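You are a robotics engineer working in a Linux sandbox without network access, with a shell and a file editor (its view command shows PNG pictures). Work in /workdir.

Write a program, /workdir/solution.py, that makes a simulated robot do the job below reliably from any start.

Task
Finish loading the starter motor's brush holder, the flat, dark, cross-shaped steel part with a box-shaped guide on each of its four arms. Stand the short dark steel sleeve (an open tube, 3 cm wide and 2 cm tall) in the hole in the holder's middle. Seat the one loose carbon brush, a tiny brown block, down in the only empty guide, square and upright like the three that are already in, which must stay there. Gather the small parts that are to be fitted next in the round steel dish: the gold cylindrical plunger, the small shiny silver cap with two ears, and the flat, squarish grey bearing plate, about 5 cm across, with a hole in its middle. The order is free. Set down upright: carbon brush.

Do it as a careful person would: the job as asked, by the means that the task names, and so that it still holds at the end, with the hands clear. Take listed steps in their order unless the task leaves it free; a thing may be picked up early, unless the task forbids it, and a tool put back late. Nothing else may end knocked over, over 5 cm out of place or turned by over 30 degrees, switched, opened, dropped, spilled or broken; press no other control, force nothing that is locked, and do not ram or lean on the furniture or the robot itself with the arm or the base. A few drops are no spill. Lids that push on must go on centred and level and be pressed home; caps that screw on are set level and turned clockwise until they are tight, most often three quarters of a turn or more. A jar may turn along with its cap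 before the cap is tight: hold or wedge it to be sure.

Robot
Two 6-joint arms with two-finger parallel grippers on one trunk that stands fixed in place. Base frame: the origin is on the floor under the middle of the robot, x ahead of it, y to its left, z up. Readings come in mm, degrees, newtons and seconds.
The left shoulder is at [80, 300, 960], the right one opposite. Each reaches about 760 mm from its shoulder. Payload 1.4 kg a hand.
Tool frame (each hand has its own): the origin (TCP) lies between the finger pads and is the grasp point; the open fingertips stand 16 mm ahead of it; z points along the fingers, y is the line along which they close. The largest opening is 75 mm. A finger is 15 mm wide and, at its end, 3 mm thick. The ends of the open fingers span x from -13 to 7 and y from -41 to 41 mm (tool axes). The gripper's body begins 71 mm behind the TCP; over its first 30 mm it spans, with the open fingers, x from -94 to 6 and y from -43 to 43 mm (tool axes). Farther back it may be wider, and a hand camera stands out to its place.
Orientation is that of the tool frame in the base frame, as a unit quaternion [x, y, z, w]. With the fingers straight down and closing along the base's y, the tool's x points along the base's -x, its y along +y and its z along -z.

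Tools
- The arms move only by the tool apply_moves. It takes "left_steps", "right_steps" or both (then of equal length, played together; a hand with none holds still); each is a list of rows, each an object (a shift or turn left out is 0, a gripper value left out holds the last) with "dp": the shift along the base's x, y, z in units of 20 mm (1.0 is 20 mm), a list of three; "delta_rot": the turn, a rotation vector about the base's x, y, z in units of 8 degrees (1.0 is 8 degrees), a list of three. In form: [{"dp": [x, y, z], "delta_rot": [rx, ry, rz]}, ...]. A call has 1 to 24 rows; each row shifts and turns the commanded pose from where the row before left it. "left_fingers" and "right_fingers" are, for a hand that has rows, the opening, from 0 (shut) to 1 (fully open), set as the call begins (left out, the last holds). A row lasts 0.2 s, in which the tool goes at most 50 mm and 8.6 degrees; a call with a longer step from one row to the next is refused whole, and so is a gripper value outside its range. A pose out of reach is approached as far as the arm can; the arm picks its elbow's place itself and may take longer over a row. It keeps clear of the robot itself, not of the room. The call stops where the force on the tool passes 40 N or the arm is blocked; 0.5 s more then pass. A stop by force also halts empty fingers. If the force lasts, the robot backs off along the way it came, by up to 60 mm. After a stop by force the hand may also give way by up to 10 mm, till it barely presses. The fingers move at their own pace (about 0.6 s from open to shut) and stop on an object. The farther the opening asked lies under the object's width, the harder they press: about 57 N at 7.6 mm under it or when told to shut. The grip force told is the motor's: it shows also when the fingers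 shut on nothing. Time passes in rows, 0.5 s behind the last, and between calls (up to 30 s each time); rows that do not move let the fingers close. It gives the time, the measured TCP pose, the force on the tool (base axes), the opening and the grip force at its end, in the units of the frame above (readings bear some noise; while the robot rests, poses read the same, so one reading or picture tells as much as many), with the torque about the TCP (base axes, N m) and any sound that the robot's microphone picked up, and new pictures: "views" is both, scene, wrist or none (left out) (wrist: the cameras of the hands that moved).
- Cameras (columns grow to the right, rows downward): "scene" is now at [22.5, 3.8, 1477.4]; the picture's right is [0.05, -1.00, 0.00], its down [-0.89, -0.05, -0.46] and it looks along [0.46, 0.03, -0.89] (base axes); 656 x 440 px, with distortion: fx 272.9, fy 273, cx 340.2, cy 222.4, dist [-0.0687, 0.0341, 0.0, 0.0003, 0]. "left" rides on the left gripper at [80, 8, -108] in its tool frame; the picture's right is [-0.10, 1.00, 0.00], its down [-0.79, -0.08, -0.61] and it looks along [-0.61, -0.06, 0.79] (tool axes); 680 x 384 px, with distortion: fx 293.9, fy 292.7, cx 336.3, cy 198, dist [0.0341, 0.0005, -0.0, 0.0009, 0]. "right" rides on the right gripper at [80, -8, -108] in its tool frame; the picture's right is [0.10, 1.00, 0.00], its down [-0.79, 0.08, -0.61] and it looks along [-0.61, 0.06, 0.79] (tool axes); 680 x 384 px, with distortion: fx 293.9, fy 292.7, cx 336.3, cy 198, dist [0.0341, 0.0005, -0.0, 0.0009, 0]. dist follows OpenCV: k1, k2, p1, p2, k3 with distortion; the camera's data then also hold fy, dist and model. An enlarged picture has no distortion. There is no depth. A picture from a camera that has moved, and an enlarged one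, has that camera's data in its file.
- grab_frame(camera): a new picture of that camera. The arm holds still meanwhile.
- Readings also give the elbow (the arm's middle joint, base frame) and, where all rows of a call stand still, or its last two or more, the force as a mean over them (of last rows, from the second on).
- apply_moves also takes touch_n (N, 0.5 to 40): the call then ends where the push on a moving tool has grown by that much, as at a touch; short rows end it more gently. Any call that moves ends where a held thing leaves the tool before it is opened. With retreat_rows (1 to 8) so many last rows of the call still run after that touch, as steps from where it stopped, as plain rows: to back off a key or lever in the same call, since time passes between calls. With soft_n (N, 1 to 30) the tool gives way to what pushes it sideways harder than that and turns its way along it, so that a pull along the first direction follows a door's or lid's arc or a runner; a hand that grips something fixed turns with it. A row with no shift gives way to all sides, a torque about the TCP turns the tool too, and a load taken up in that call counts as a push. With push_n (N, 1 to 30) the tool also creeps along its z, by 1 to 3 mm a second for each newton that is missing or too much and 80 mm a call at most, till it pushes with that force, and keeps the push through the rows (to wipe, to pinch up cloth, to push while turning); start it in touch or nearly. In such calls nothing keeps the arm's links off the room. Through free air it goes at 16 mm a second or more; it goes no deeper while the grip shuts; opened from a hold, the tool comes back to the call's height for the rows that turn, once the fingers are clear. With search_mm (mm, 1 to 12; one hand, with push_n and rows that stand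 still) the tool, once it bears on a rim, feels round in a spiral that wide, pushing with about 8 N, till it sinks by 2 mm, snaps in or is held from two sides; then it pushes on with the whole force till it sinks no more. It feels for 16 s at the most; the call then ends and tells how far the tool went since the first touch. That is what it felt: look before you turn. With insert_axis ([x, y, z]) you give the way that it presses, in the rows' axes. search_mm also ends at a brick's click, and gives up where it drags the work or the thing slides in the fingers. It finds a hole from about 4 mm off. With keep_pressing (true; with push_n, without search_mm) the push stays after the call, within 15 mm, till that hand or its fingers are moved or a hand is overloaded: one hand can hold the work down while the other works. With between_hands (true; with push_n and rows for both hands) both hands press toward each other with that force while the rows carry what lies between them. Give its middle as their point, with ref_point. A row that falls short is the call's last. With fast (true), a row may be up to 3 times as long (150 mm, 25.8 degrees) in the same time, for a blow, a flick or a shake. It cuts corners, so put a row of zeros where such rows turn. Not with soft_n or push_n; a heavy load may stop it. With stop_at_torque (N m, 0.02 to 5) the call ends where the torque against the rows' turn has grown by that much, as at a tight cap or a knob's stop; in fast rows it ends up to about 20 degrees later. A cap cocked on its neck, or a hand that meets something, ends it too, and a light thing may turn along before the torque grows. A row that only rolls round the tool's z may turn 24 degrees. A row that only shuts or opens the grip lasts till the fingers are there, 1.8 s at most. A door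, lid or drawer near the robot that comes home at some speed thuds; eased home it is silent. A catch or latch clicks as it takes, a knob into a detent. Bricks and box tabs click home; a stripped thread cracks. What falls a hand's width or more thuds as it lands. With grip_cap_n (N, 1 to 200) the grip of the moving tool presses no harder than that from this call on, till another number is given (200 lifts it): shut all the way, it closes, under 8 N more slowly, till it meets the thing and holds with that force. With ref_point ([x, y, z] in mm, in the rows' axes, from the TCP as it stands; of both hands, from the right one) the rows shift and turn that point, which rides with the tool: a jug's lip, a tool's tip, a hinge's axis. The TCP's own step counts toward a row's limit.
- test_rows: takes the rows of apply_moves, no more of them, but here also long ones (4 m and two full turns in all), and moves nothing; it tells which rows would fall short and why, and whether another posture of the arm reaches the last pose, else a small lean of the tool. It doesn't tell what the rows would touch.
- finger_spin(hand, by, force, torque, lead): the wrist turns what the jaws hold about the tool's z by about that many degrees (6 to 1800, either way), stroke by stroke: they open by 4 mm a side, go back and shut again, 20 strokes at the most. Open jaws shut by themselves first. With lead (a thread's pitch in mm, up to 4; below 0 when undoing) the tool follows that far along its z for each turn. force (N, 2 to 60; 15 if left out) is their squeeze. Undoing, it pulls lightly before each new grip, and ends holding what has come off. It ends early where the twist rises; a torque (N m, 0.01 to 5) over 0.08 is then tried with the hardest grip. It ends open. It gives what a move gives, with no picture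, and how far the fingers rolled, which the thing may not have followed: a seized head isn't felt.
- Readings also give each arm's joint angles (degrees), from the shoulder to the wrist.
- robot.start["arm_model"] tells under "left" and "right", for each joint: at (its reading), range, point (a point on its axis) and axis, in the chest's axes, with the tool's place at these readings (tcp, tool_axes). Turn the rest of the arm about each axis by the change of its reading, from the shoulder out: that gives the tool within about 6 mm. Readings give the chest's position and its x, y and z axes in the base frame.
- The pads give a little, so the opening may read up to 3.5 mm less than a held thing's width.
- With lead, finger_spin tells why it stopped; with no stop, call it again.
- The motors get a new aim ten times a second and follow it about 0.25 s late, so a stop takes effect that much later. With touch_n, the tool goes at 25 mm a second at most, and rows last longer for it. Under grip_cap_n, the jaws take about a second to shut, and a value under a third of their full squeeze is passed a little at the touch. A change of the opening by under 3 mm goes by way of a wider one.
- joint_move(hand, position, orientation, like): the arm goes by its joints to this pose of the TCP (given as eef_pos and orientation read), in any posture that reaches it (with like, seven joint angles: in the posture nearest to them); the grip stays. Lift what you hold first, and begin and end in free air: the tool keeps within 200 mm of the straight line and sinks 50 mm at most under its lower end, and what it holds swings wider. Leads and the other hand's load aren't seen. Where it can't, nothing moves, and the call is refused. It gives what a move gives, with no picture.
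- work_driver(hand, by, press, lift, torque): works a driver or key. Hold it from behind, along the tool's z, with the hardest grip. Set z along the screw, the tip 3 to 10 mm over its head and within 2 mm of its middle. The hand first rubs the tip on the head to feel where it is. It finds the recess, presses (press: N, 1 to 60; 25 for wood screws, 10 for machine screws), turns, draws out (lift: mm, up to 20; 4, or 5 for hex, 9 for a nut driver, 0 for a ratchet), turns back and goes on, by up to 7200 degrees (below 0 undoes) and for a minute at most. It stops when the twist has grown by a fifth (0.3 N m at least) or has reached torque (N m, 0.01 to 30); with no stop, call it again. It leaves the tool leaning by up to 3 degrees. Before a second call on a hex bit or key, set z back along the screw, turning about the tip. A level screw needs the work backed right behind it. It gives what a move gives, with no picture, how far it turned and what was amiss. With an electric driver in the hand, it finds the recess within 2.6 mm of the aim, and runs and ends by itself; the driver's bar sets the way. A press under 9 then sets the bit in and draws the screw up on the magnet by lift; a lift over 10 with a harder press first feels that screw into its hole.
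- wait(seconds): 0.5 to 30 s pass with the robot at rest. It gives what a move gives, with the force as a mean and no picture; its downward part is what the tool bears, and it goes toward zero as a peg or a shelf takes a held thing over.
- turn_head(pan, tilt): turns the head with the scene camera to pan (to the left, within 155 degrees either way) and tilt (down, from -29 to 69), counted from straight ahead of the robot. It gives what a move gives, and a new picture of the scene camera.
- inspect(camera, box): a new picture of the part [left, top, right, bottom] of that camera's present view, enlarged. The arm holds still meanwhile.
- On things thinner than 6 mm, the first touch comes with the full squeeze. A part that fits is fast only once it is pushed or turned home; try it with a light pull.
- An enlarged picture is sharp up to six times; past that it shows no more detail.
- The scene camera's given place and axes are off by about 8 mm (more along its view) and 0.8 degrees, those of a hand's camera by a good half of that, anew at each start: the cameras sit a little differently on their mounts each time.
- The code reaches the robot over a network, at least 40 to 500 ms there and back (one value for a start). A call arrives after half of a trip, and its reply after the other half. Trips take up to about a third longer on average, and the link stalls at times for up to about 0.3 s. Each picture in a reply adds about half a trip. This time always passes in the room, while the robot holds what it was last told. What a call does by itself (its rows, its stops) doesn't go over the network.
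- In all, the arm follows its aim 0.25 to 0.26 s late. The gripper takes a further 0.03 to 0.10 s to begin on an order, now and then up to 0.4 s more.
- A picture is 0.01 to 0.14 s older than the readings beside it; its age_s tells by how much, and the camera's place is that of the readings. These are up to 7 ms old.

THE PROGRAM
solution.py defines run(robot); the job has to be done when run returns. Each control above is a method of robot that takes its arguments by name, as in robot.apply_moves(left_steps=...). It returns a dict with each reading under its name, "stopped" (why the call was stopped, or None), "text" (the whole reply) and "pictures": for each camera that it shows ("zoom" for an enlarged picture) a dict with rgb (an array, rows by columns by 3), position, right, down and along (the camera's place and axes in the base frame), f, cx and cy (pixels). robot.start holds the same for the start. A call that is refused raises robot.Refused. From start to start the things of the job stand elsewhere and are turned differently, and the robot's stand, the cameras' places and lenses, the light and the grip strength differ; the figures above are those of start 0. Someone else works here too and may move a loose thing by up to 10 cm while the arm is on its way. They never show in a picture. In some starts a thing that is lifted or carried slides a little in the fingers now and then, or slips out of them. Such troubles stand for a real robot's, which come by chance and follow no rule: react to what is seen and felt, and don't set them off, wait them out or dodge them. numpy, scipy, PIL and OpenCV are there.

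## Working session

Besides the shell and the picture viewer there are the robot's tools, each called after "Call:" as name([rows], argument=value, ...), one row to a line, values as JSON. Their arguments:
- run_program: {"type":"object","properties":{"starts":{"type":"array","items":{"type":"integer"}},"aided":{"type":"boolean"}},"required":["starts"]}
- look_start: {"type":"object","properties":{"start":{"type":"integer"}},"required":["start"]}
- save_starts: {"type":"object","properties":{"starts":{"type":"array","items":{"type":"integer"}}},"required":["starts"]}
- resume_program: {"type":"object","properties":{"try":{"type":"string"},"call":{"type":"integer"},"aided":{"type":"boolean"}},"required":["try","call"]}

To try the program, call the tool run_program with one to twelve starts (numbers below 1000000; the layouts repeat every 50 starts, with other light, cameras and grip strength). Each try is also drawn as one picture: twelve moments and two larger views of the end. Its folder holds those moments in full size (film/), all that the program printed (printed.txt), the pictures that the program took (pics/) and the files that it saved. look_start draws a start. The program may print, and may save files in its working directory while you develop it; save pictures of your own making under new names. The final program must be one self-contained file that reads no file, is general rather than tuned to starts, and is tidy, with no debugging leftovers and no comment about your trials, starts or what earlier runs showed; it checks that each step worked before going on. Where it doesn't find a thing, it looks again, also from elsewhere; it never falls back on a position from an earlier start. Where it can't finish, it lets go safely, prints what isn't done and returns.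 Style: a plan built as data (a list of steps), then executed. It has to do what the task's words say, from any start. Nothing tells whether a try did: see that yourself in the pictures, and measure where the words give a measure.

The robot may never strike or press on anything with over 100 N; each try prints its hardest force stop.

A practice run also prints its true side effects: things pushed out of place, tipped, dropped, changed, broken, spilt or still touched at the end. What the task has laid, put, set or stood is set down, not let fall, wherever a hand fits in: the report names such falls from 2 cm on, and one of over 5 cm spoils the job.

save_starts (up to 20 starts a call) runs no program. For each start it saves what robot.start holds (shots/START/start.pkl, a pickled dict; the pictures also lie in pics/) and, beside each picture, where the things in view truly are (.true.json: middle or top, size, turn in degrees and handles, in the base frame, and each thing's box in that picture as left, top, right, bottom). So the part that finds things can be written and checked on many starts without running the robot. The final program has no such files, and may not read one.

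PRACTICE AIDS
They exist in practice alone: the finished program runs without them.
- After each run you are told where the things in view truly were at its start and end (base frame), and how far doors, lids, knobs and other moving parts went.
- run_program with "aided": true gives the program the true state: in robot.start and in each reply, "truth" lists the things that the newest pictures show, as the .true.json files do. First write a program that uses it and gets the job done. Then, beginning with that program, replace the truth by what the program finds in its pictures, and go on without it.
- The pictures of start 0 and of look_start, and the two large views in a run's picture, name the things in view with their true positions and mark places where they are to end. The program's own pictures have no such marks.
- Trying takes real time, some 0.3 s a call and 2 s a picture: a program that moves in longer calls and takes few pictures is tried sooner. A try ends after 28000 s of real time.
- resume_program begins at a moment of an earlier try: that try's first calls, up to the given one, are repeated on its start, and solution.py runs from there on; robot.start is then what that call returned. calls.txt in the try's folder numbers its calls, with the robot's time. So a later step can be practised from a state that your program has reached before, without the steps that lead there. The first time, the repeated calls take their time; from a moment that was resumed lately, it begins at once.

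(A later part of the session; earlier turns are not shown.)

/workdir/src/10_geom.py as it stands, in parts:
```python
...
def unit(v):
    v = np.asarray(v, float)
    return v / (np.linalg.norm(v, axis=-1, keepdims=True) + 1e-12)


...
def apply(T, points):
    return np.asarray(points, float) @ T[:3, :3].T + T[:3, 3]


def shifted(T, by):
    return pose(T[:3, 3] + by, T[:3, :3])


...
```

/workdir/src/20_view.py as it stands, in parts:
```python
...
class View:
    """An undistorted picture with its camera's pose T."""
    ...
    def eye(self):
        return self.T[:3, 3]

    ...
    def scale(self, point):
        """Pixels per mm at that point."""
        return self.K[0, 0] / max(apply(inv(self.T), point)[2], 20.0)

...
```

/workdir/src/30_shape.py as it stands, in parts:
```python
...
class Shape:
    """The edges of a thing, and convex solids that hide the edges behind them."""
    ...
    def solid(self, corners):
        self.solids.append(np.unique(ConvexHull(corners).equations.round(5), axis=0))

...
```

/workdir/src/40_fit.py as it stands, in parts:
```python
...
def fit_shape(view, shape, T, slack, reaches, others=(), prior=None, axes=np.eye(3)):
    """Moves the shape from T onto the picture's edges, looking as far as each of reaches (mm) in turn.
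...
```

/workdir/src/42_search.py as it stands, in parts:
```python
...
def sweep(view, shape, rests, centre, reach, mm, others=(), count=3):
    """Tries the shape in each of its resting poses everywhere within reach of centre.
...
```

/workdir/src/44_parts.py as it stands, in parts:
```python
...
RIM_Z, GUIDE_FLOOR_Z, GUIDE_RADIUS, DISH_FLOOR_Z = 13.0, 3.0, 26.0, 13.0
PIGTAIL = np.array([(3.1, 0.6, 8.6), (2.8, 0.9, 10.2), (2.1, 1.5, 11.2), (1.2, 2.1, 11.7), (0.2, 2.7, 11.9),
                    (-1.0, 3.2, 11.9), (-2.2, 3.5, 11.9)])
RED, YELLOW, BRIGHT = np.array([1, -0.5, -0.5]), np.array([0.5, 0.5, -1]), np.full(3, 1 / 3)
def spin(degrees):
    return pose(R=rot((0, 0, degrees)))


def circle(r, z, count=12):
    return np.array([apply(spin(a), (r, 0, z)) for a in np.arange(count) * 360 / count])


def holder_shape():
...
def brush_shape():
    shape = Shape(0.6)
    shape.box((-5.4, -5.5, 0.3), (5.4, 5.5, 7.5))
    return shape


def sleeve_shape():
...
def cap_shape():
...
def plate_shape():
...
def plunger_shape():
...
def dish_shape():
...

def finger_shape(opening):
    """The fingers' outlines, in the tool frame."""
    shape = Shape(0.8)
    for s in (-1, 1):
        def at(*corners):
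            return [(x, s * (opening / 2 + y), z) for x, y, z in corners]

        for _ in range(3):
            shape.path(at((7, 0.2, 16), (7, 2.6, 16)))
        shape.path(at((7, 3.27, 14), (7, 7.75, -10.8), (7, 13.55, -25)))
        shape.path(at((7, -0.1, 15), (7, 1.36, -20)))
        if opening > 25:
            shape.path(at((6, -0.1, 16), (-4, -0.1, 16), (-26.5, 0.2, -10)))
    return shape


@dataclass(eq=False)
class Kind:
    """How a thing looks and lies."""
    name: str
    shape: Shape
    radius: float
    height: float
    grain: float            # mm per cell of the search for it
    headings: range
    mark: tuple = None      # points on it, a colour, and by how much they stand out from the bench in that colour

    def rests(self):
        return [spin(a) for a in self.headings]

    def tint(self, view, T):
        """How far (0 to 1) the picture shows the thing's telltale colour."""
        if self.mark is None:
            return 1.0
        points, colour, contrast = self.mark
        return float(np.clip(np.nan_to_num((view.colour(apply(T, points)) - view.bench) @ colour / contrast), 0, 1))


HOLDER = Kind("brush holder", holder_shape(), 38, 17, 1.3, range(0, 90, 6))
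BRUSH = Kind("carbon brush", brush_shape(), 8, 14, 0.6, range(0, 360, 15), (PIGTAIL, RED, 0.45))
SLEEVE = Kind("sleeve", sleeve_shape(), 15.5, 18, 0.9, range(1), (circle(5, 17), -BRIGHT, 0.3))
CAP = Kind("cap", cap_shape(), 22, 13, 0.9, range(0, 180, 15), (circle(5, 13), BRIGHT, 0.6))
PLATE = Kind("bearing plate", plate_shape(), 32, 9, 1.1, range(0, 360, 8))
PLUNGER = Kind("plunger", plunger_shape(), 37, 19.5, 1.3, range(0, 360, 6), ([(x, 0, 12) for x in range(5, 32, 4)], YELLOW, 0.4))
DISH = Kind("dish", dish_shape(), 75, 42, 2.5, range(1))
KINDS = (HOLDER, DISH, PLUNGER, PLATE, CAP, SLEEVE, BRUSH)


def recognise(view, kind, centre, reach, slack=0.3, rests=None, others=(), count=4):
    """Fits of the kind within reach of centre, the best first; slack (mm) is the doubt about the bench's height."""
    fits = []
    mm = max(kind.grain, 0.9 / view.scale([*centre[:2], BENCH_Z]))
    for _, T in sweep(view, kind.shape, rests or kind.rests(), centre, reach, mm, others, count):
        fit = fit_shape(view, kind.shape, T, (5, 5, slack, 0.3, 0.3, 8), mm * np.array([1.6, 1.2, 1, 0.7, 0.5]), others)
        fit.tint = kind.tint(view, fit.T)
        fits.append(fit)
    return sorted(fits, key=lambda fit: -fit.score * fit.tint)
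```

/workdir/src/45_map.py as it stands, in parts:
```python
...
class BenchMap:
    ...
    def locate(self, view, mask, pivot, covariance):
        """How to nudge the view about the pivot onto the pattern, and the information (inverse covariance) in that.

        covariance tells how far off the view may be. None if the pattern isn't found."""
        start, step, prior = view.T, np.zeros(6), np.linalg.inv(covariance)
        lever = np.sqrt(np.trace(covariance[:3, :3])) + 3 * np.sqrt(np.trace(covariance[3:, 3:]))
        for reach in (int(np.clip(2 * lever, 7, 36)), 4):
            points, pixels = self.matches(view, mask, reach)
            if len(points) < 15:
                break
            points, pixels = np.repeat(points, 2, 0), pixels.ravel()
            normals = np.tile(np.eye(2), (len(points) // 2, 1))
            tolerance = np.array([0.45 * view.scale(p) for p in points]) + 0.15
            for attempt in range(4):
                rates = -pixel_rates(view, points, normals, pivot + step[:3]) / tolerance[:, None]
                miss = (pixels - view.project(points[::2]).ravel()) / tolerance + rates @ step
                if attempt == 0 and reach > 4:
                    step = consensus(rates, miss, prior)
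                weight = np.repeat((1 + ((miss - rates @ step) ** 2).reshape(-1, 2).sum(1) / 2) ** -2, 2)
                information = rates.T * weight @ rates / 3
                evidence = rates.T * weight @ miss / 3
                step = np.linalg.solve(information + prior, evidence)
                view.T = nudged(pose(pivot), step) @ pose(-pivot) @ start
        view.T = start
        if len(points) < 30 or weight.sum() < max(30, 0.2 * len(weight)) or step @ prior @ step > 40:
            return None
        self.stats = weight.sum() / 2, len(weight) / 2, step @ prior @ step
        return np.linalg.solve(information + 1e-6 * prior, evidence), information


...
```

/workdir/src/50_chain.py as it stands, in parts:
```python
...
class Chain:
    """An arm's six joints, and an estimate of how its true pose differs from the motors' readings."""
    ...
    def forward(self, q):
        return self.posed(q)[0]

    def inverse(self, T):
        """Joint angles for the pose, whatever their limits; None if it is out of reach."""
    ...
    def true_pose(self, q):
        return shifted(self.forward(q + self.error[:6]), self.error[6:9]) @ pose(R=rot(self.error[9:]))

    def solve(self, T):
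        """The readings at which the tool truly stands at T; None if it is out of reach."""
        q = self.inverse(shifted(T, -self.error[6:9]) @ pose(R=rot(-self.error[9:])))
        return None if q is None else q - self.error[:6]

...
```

```bash
cd /workdir && python - <<'E'
import re
s=open('src/45_map.py').read()
s=s.replace("        self.stats = weight.sum() / 2, len(weight) / 2, step @ prior @ step\n","        self.stats = weight.sum() / 2, len(weight) / 2, step @ prior @ step  #dbg\n")
open('src/45_map.py','w').write(s)

s=open('src/20_view.py').read()
s+='''

class Camera:
    def __init__(self, robot, name):
        picture = robot.start["pictures"][name]
        self.robot, self.name, self.first = robot, name, View(picture)
        self.dist = np.asarray(picture["dist"], float)

    def frame(self):
        return View(self.robot.grab_frame(camera=self.name)["pictures"][self.name])

    def zoom(self, T, centre, span):
        """An enlarged picture of span mm round the centre, with the camera at T."""
        K, size, local = self.first.K, np.array(self.first.size), apply(inv(T), centre)
        uv = cv2.projectPoints(local[None], np.zeros(3), np.zeros(3), K, self.dist)[0].ravel()
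        half = size / 2 / np.clip(size[1] * local[2] / (K[0, 0] * span), 1.1, 6)
        uv = np.clip(uv, half, size - half)
        box = np.round(np.r_[uv - half, uv + half]).astype(int).tolist()
        return View(self.robot.inspect(camera=self.name, box=box)["pictures"]["zoom"])
'''
open('src/20_view.py','w').write(s)

s=open('src/44_parts.py').read()
i=s.index('def finger_shape');
s=s[:i]+'''@dataclass(eq=False)
class Kind:
    """How a thing looks, lies and is held."""
    name: str
    shape: Shape
    height: float
    grain: float            # mm per cell of the search for it
    headings: range
    mark: tuple = None      # points on it, a colour, and by how much they stand out from the bench in that colour
    pinches: tuple = ()     # the point between the fingertips, the heading along which they close, and the width there
    lean: float = 0.0       # of the fingers, at which they hold it and the camera sees it best

    def __post_init__(self):
        flat = self.shape.points[:, :2]
        outline = np.vstack([flat[ConvexHull(flat).vertices], [0, 0]])
        self.radius = np.linalg.norm(outline, axis=1).max()
        self.bulk = np.array([(x, y, z) for x, y in outline for z in (0, self.height)])

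    def rests(self):
        return [spin(a) for a in self.headings]

    def middle(self, T):
        return apply(T, self.height / 2 * UP)

    def tint(self, view, T):
        """How far (0 to 1) the picture shows the thing's telltale colour."""
        if self.mark is None:
            return 1.0
        points, colour, contrast = self.mark
        return float(np.clip(np.nan_to_num((view.colour(apply(T, points)) - view.bench) @ colour / contrast), 0, 1))


HOLDER = Kind("brush holder", holder_shape(), RIM_Z, 1.3, range(0, 90, 6))
DISH = Kind("dish", dish_shape(), 42, 2.5, range(1))
PLUNGER = Kind("plunger", plunger_shape(), 19.5, 1.3, range(0, 360, 6), ([(x, 0, 12) for x in range(5, 32, 4)], YELLOW, 0.4),
               [((11, 0, 4), a, 18.8) for a in (90, 270)])
PLATE = Kind("bearing plate", plate_shape(), 9, 1.1, range(0, 360, 8), None,
             [((0, 0, 0), a, 43) for a in (90, 270)] + [((0, 2, 0), a, 48.9) for a in (0, 180)])
CAP = Kind("cap", cap_shape(), 13, 0.9, range(0, 180, 15), (circle(5, 13), BRIGHT, 0.6),
           [((0, 0, 4.5), a, 21.8) for a in range(0, 360, 15)])
SLEEVE = Kind("sleeve", sleeve_shape(), 18, 0.9, range(1), (circle(5, 17), -BRIGHT, 0.3),
              [((0, 0, 11), a, 30.6) for a in range(0, 360, 15)], -25)
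BRUSH = Kind("carbon brush", brush_shape(), 13, 0.6, range(0, 360, 15), (PIGTAIL, RED, 0.45),
             [((0, 0, 3), a, 11) for a in range(0, 360, 90)], -30)
KINDS = (HOLDER, DISH, PLUNGER, PLATE, CAP, SLEEVE, BRUSH)


def recognise(kind, windows, reach, rests=None, slack=0.3, others=(), count=4, allowed=lambda T: True):
    """The best fit of the kind within reach of the centre of any window (view, centre), and that view.

    slack (mm) is the doubt about the bench's height. The score counts the telltale colour in."""
    hits = []
    for view, centre in windows:
        mm = max(kind.grain, 0.9 / view.scale([*centre[:2], BENCH_Z]))
        found = sweep(view, kind.shape, rests or kind.rests(), centre, reach, mm, others, count)
        hits += [(match * (0.5 + kind.tint(view, T)), T, view, mm) for match, T in found if allowed(T)]
    best = Fit(np.eye(4), 0.0, 0.0), None
    for _, T, view, mm in sorted(hits, key=lambda hit: -hit[0])[:3 * count]:
        fit = fit_shape(view, kind.shape, T, (5, 5, slack, 0.3, 0.3, 8), mm * np.array([1.6, 1.2, 1, 0.7, 0.5]), others)
        fit.score *= 0.4 + 0.6 * kind.tint(view, fit.T)
        if fit.score > best[0].score:
            best = fit, view
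    return best
'''
open('src/44_parts.py','w').write(s)
E
cat > src/52_hand.py <<'E'

# ---------------------------------------------------------------- the hand, and what it must keep clear of

TIP_CORNERS = np.array([(-4.0, 0, 16), (7.0, 0, 16)])


def tool_turn(closing, lean):
    """The tool's axes when the fingers close level along that heading and lean away from the camera."""
    return rot((0, 0, closing - 90)) @ rot((0, -lean, 0)) @ np.diag([-1.0, 1, -1])


def pinching(point, closing, lean):
    """The tool's pose with the lowest part of the pads at the point."""
    R = tool_turn(closing, lean)
    middle = R @ (np.clip(1.5 + 0.17 * lean, -4.5, 7), 0, 16)
    return pose(np.asarray(point) - [*middle[:2], (TIP_CORNERS @ R[2]).min()], R)


def finger_shape(opening):
    """The fingers' outlines, in the tool frame."""
    shape = Shape(0.8)
    for s in (-1, 1):
        def at(*corners):
            return [(x, s * (opening / 2 + y), z) for x, y, z in corners]

        for _ in range(3):
            shape.path(at((7, 0.2, 16), (7, 2.6, 16)))
        shape.path(at((7, 3.27, 14), (7, 7.75, -10.8), (7, 13.55, -25)))
        shape.path(at((7, -0.1, 15), (7, 1.36, -20)))
        if opening > 25:
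            shape.path(at((6, -0.1, 16), (-4, -0.1, 16), (-26.5, 0.2, -10)))
    return shape


def finger_solids(opening):
    shape = Shape(1.0)
    for s in (-1, 1):
        shape.solid([(x, s * (opening / 2 + y), z) for z, back, thick in ((16, -4, 3), (-45, -57, 18))
                     for x in (back, 7) for y in (0, thick)])
    return shape


def hand_points(opening):
    """Points on the outside of a hand, in the tool frame; away from the tips they stand out by a safe distance."""
    levels = ((16, -4, 7, 3), (9, -10, 7, 4.5), (2, -17, 8, 6), (-10, -30, 9, 10), (-25, -50, 12, 18),
              (-45, -76, 14, 32), (-62, -102, 14, 34), (-100, -102, 14, 34))
    fingers = [(x, s * (opening / 2 + y), z) for z, back, front, thick in levels
               for x in np.linspace(back, front, 4) for y in (0, thick) for s in (-1, 1)]
    return np.array(fingers + list(product((58, 100), (-28, 0, 28), (-128, -88))))


class Terrain:
    """Heights above the bench of what stands on it, widened by a margin (mm); beyond clear_to stand other things."""
    CORNER, CELL, SHAPE = np.array([0, -700]), 2.0, (500, 700)

    def __init__(self, places, clear_to, margin):
        self.heights = np.zeros(self.SHAPE, np.uint8)
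        self.heights[int(clear_to / self.CELL):] = 130
        for kind, T in places.items():
            layer, points = np.zeros_like(self.heights), apply(T, kind.bulk)
            cv2.fillConvexPoly(layer, cv2.convexHull(self.cells(points)), round(np.ptp(points[:, 2]) + self.floor(points)))
            if kind is DISH:
                cv2.circle(layer, self.cells(T[None, :3, 3])[0].tolist(), round(63 / self.CELL), DISH_FLOOR_Z, -1)
            self.heights = np.maximum(self.heights, layer)
        size = 2 * round(margin / self.CELL) + 1
        self.heights = cv2.dilate(self.heights, cv2.getStructuringElement(cv2.MORPH_ELLIPSE, (size, size)))

    @staticmethod
    def floor(points):
        rise = points[:, 2].min() - BENCH_Z
        return rise if rise > 2.5 else 0.0

    def cells(self, points):
        """Columns and rows."""
        cells = np.round((points[:, :2] - self.CORNER) / self.CELL)
        return np.clip(cells, 0, np.array(self.SHAPE) - 1).astype(np.int32)[:, ::-1]

    def clearance(self, points):
        column, row = self.cells(points).T
        return float((points[:, 2] - BENCH_Z - self.heights[row, column]).min())
E
cat > src/60_arm.py <<'E'

# ---------------------------------------------------------------- moving an arm

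class Setback(Exception):
    """Something has gone wrong that a fresh start of the step may mend."""


class Arm:
    PLAY = np.array([0.25, 0.8, 0.55, 0.3, 0.3, 0.3])       # degrees by which friction holds each joint back
    RUN_UP = 24.0                                           # mm over which a landing gets its joints sliding

    def __init__(self, robot, side):
        self.robot, self.side = robot, side
        self.chain, self.camera = Chain(robot.start, side), Camera(robot, side)
        self._read(robot.start)
        self.aim = self.q       # where the joints would come to rest without friction
        self.told_mount = self.mount = inv(self.chain.forward(self.q)) @ self.camera.first.told
        self.home = pose((250, 480 if side == "left" else -480, 1000), tool_turn(90, 10))
        self.calibrated = False

    def _read(self, reply):
        self._note(pose(reply[self.side + "_eef_pos"], Rotation.from_quat(reply[self.side + "_orientation"]).as_matrix()))
        self.width = reply[self.side + "_gripper_width"]

    def _note(self, reading):
        self.q = self.chain.inverse(reading)

    @property
    def pose(self):
        return self.chain.true_pose(self.q)

    def _call(self, steps, **options):
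        rows = [{"dp": (step[:3] / 20).tolist(), "delta_rot": (step[3:] / 8).tolist()} for step in steps]
        reply = self.robot.apply_moves(**{self.side + "_steps": rows}, views="none", **options)
        self._read(reply)
        return reply["stopped"]

    def set_fingers(self, opening, force=200):
        self._call(np.zeros((6, 6)), grip_cap_n=force, **{self.side + "_fingers": float(np.clip(opening / 75, 0, 1))})

    def follow(self, path, heed=1.0, **options):
        """Leads the joints through the path, each commanded ahead by its play. Tells why it stopped early, if it did.

        heed is the share of the miss at the end that later moves make up for."""
        steps, passed, way, aim = [], self.q, np.zeros(6), self.aim
        for q in path:
            moves = np.abs(q - passed) > 0.03
            way, passed = np.where(moves, np.sign(q - passed), way), np.where(moves, q, passed)
            ahead = np.where(way == 0, aim, q + way * self.PLAY)
            step, aim = gap(self.chain.forward(ahead), self.chain.forward(aim)), ahead
            parts = int(max(np.linalg.norm(step[:3]) / 48, np.linalg.norm(step[3:]) / 8.4)) + 1
            steps += [step / parts] * parts
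        for end in range((len(steps) - 1) % 24 + 1, len(steps) + 1, 24):
            stopped = self._call(steps[max(end - 24, 0):end], **options)
            if stopped:
                self.aim = self.q
                note("STOPPED", stopped)  #dbg
                return stopped
        note("  follow", self.side[0], len(steps), "miss", (self.q - path[-1]) * np.where(way, 1, np.nan), way.astype(int), gap(self.chain.forward(self.q), self.chain.forward(path[-1]))[:3], quiet=True)  #dbg
        self.aim = aim + heed * (self.q - path[-1]) * np.abs(way)
        return None

    def angles(self, T):
        """Joint angles for the pose, kept within what the joints can do."""
        q = self.chain.solve(T)
        if q is None or q[2] < 25:
            raise Setback("a place is out of reach")
        return np.clip(q, self.chain.limits[:, 0] - (-2, -2, 20, -2, -2, -2), self.chain.limits[:, 1] - 2)

    def paced(self, way, pace):
        """A path through the joint angles of way, at most pace mm a row, that starts and ends gently."""
        poses = [self.chain.forward(q) for q in way]
        steps = np.array([gap(b, a) for a, b in zip(poses, poses[1:])])
        along = np.r_[0, np.cumsum(np.maximum(np.linalg.norm(steps[:, :3], axis=1), 4.5 * np.linalg.norm(steps[:, 3:], axis=1)))]
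        if along[-1] < 1:
            return []
        marks = [0.0]
        while marks[-1] < along[-1] / 2:
            marks.append(marks[-1] + min(pace, 3 + 0.7 * marks[-1]))
        marks = np.array(marks) * along[-1] / 2 / marks[-1]
        marks = np.r_[marks[1:], along[-1] - marks[-2::-1]]
        return list(np.array([np.interp(marks, along, column) for column in np.transpose(way)]).T)

    def upward(self, by):
        """A path straight up."""
        here = self.pose
        way = [self.angles(shifted(here, z * UP)) for z in np.linspace(0, by, 2 + int(by / 15))[1:]]
        return self.paced([self.q] + way, 20) if by > 1 else []

    def go(self, path):
        stopped = self.follow(path) if path else None
        if stopped:
            raise Setback(stopped)

    def travel(self, goal, terrain, points, headroom):
        """Takes the tool to the goal or above it, with the points (tool frame) headroom mm over the terrain."""
        here, start, end = self.pose, self.q, self.angles(goal)
        length = max(np.linalg.norm(goal[:3, 3] - here[:3, 3]), 2.5 * np.abs(end - start).max())
        shares = np.linspace(0, 1, 3 + int(length / 10))
        poses = [pose(here[:3, 3] + s * (goal[:3, 3] - here[:3, 3]), self.chain.true_pose(start + s * (end - start))[:3, :3])
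                 for s in shares]
        lifts = np.array([max(headroom - terrain.clearance(apply(T, points)), 0) for T in poses])
        lifts = (lifts - 0.6 * length * np.abs(shares - shares[:, None])).max(1)
        way = [self.angles(shifted(T, lift * UP)) for T, lift in zip(poses, lifts)]
        self.go(self.upward(lifts[0]) + self.paced(way, 30))

    def land(self, goal, heed=1.0):
        """Comes straight down on the goal, always in the same way, so that friction leaves the same miss.

        Tells why it stopped early, if it did."""
        height = max(self.pose[2, 3] - goal[2, 3], self.RUN_UP)
        path = self.upward(goal[2, 3] + height - self.pose[2, 3])
        descent = np.array([self.angles(shifted(goal, z * UP)) for z in np.arange(0, height + 2, 4)[::-1]])
        idle = np.abs(descent[-6] - descent[-1]) < 0.4
        descent[:, idle] = descent[-1, idle]
        path += self.paced([path[-1] if path else self.q, descent[0] - 0.7 * idle], 15)
        path += [descent[0] - 0.35 * idle, *descent]
        return self.follow(path, heed, touch_n=14)

    def _placed(self, view):
        self._note(view.told @ inv(self.told_mount))
        view.T = self.pose @ self.mount
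        return view

    def frame(self):
        return self._placed(self.camera.frame())

    def close_up(self, centre, span):
        return self._placed(self.camera.zoom(self.pose @ self.mount, centre, span))

    def fingers(self):
        """The fingers, as something that hides other things."""
        return finger_solids(self.width), self.pose

    def find_fingertips(self):
        """Corrects the camera's place on the hand from where it sees the fingers. Tells how well they fitted."""
        tips, T = np.array([7.0, 0, 10]), np.eye(4)
        ray = unit(tips - self.told_mount[:3, 3])
        across = unit(np.cross(ray, (0, 1, 0)))
        axes = np.array([across, np.cross(ray, across), ray]).T
        sideways = [(a, b, 0) for a in range(-12, 13, 3) for b in range(-12, 13, 3)]
        lengthwise = [(0, 0, c) for c in range(-21, 22, 3)]
        scores = []
        for opening, span, offsets, slack in ((22, 38, sideways, (6, 6, 0.5)), (75, 66, lengthwise, (1, 1, 6))):
            self.set_fingers(opening)
            view, shape = self.camera.zoom(self.told_mount, apply(T, tips), span), finger_shape(self.width)
            view.T = self.told_mount
            fit = max((fit_shape(view, shape, shifted(T, axes @ offset), slack + (0.01,) * 3, (2, 1.4, 1, 0.7, 0.5), axes=axes)
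                       for offset in offsets), key=lambda fit: fit.score)
            show(view, "fingers", (shape, fit.T))  #dbg
            T = fit.T
            axes[:, 2] = unit(apply(T, tips) - view.eye)
            scores.append(fit.score)
        self.mount = inv(T) @ self.told_mount
        note("fingertips", self.side, T[:3, 3], np.array(scores))  #dbg
        return min(scores)
E
```

```text
(no output)
```

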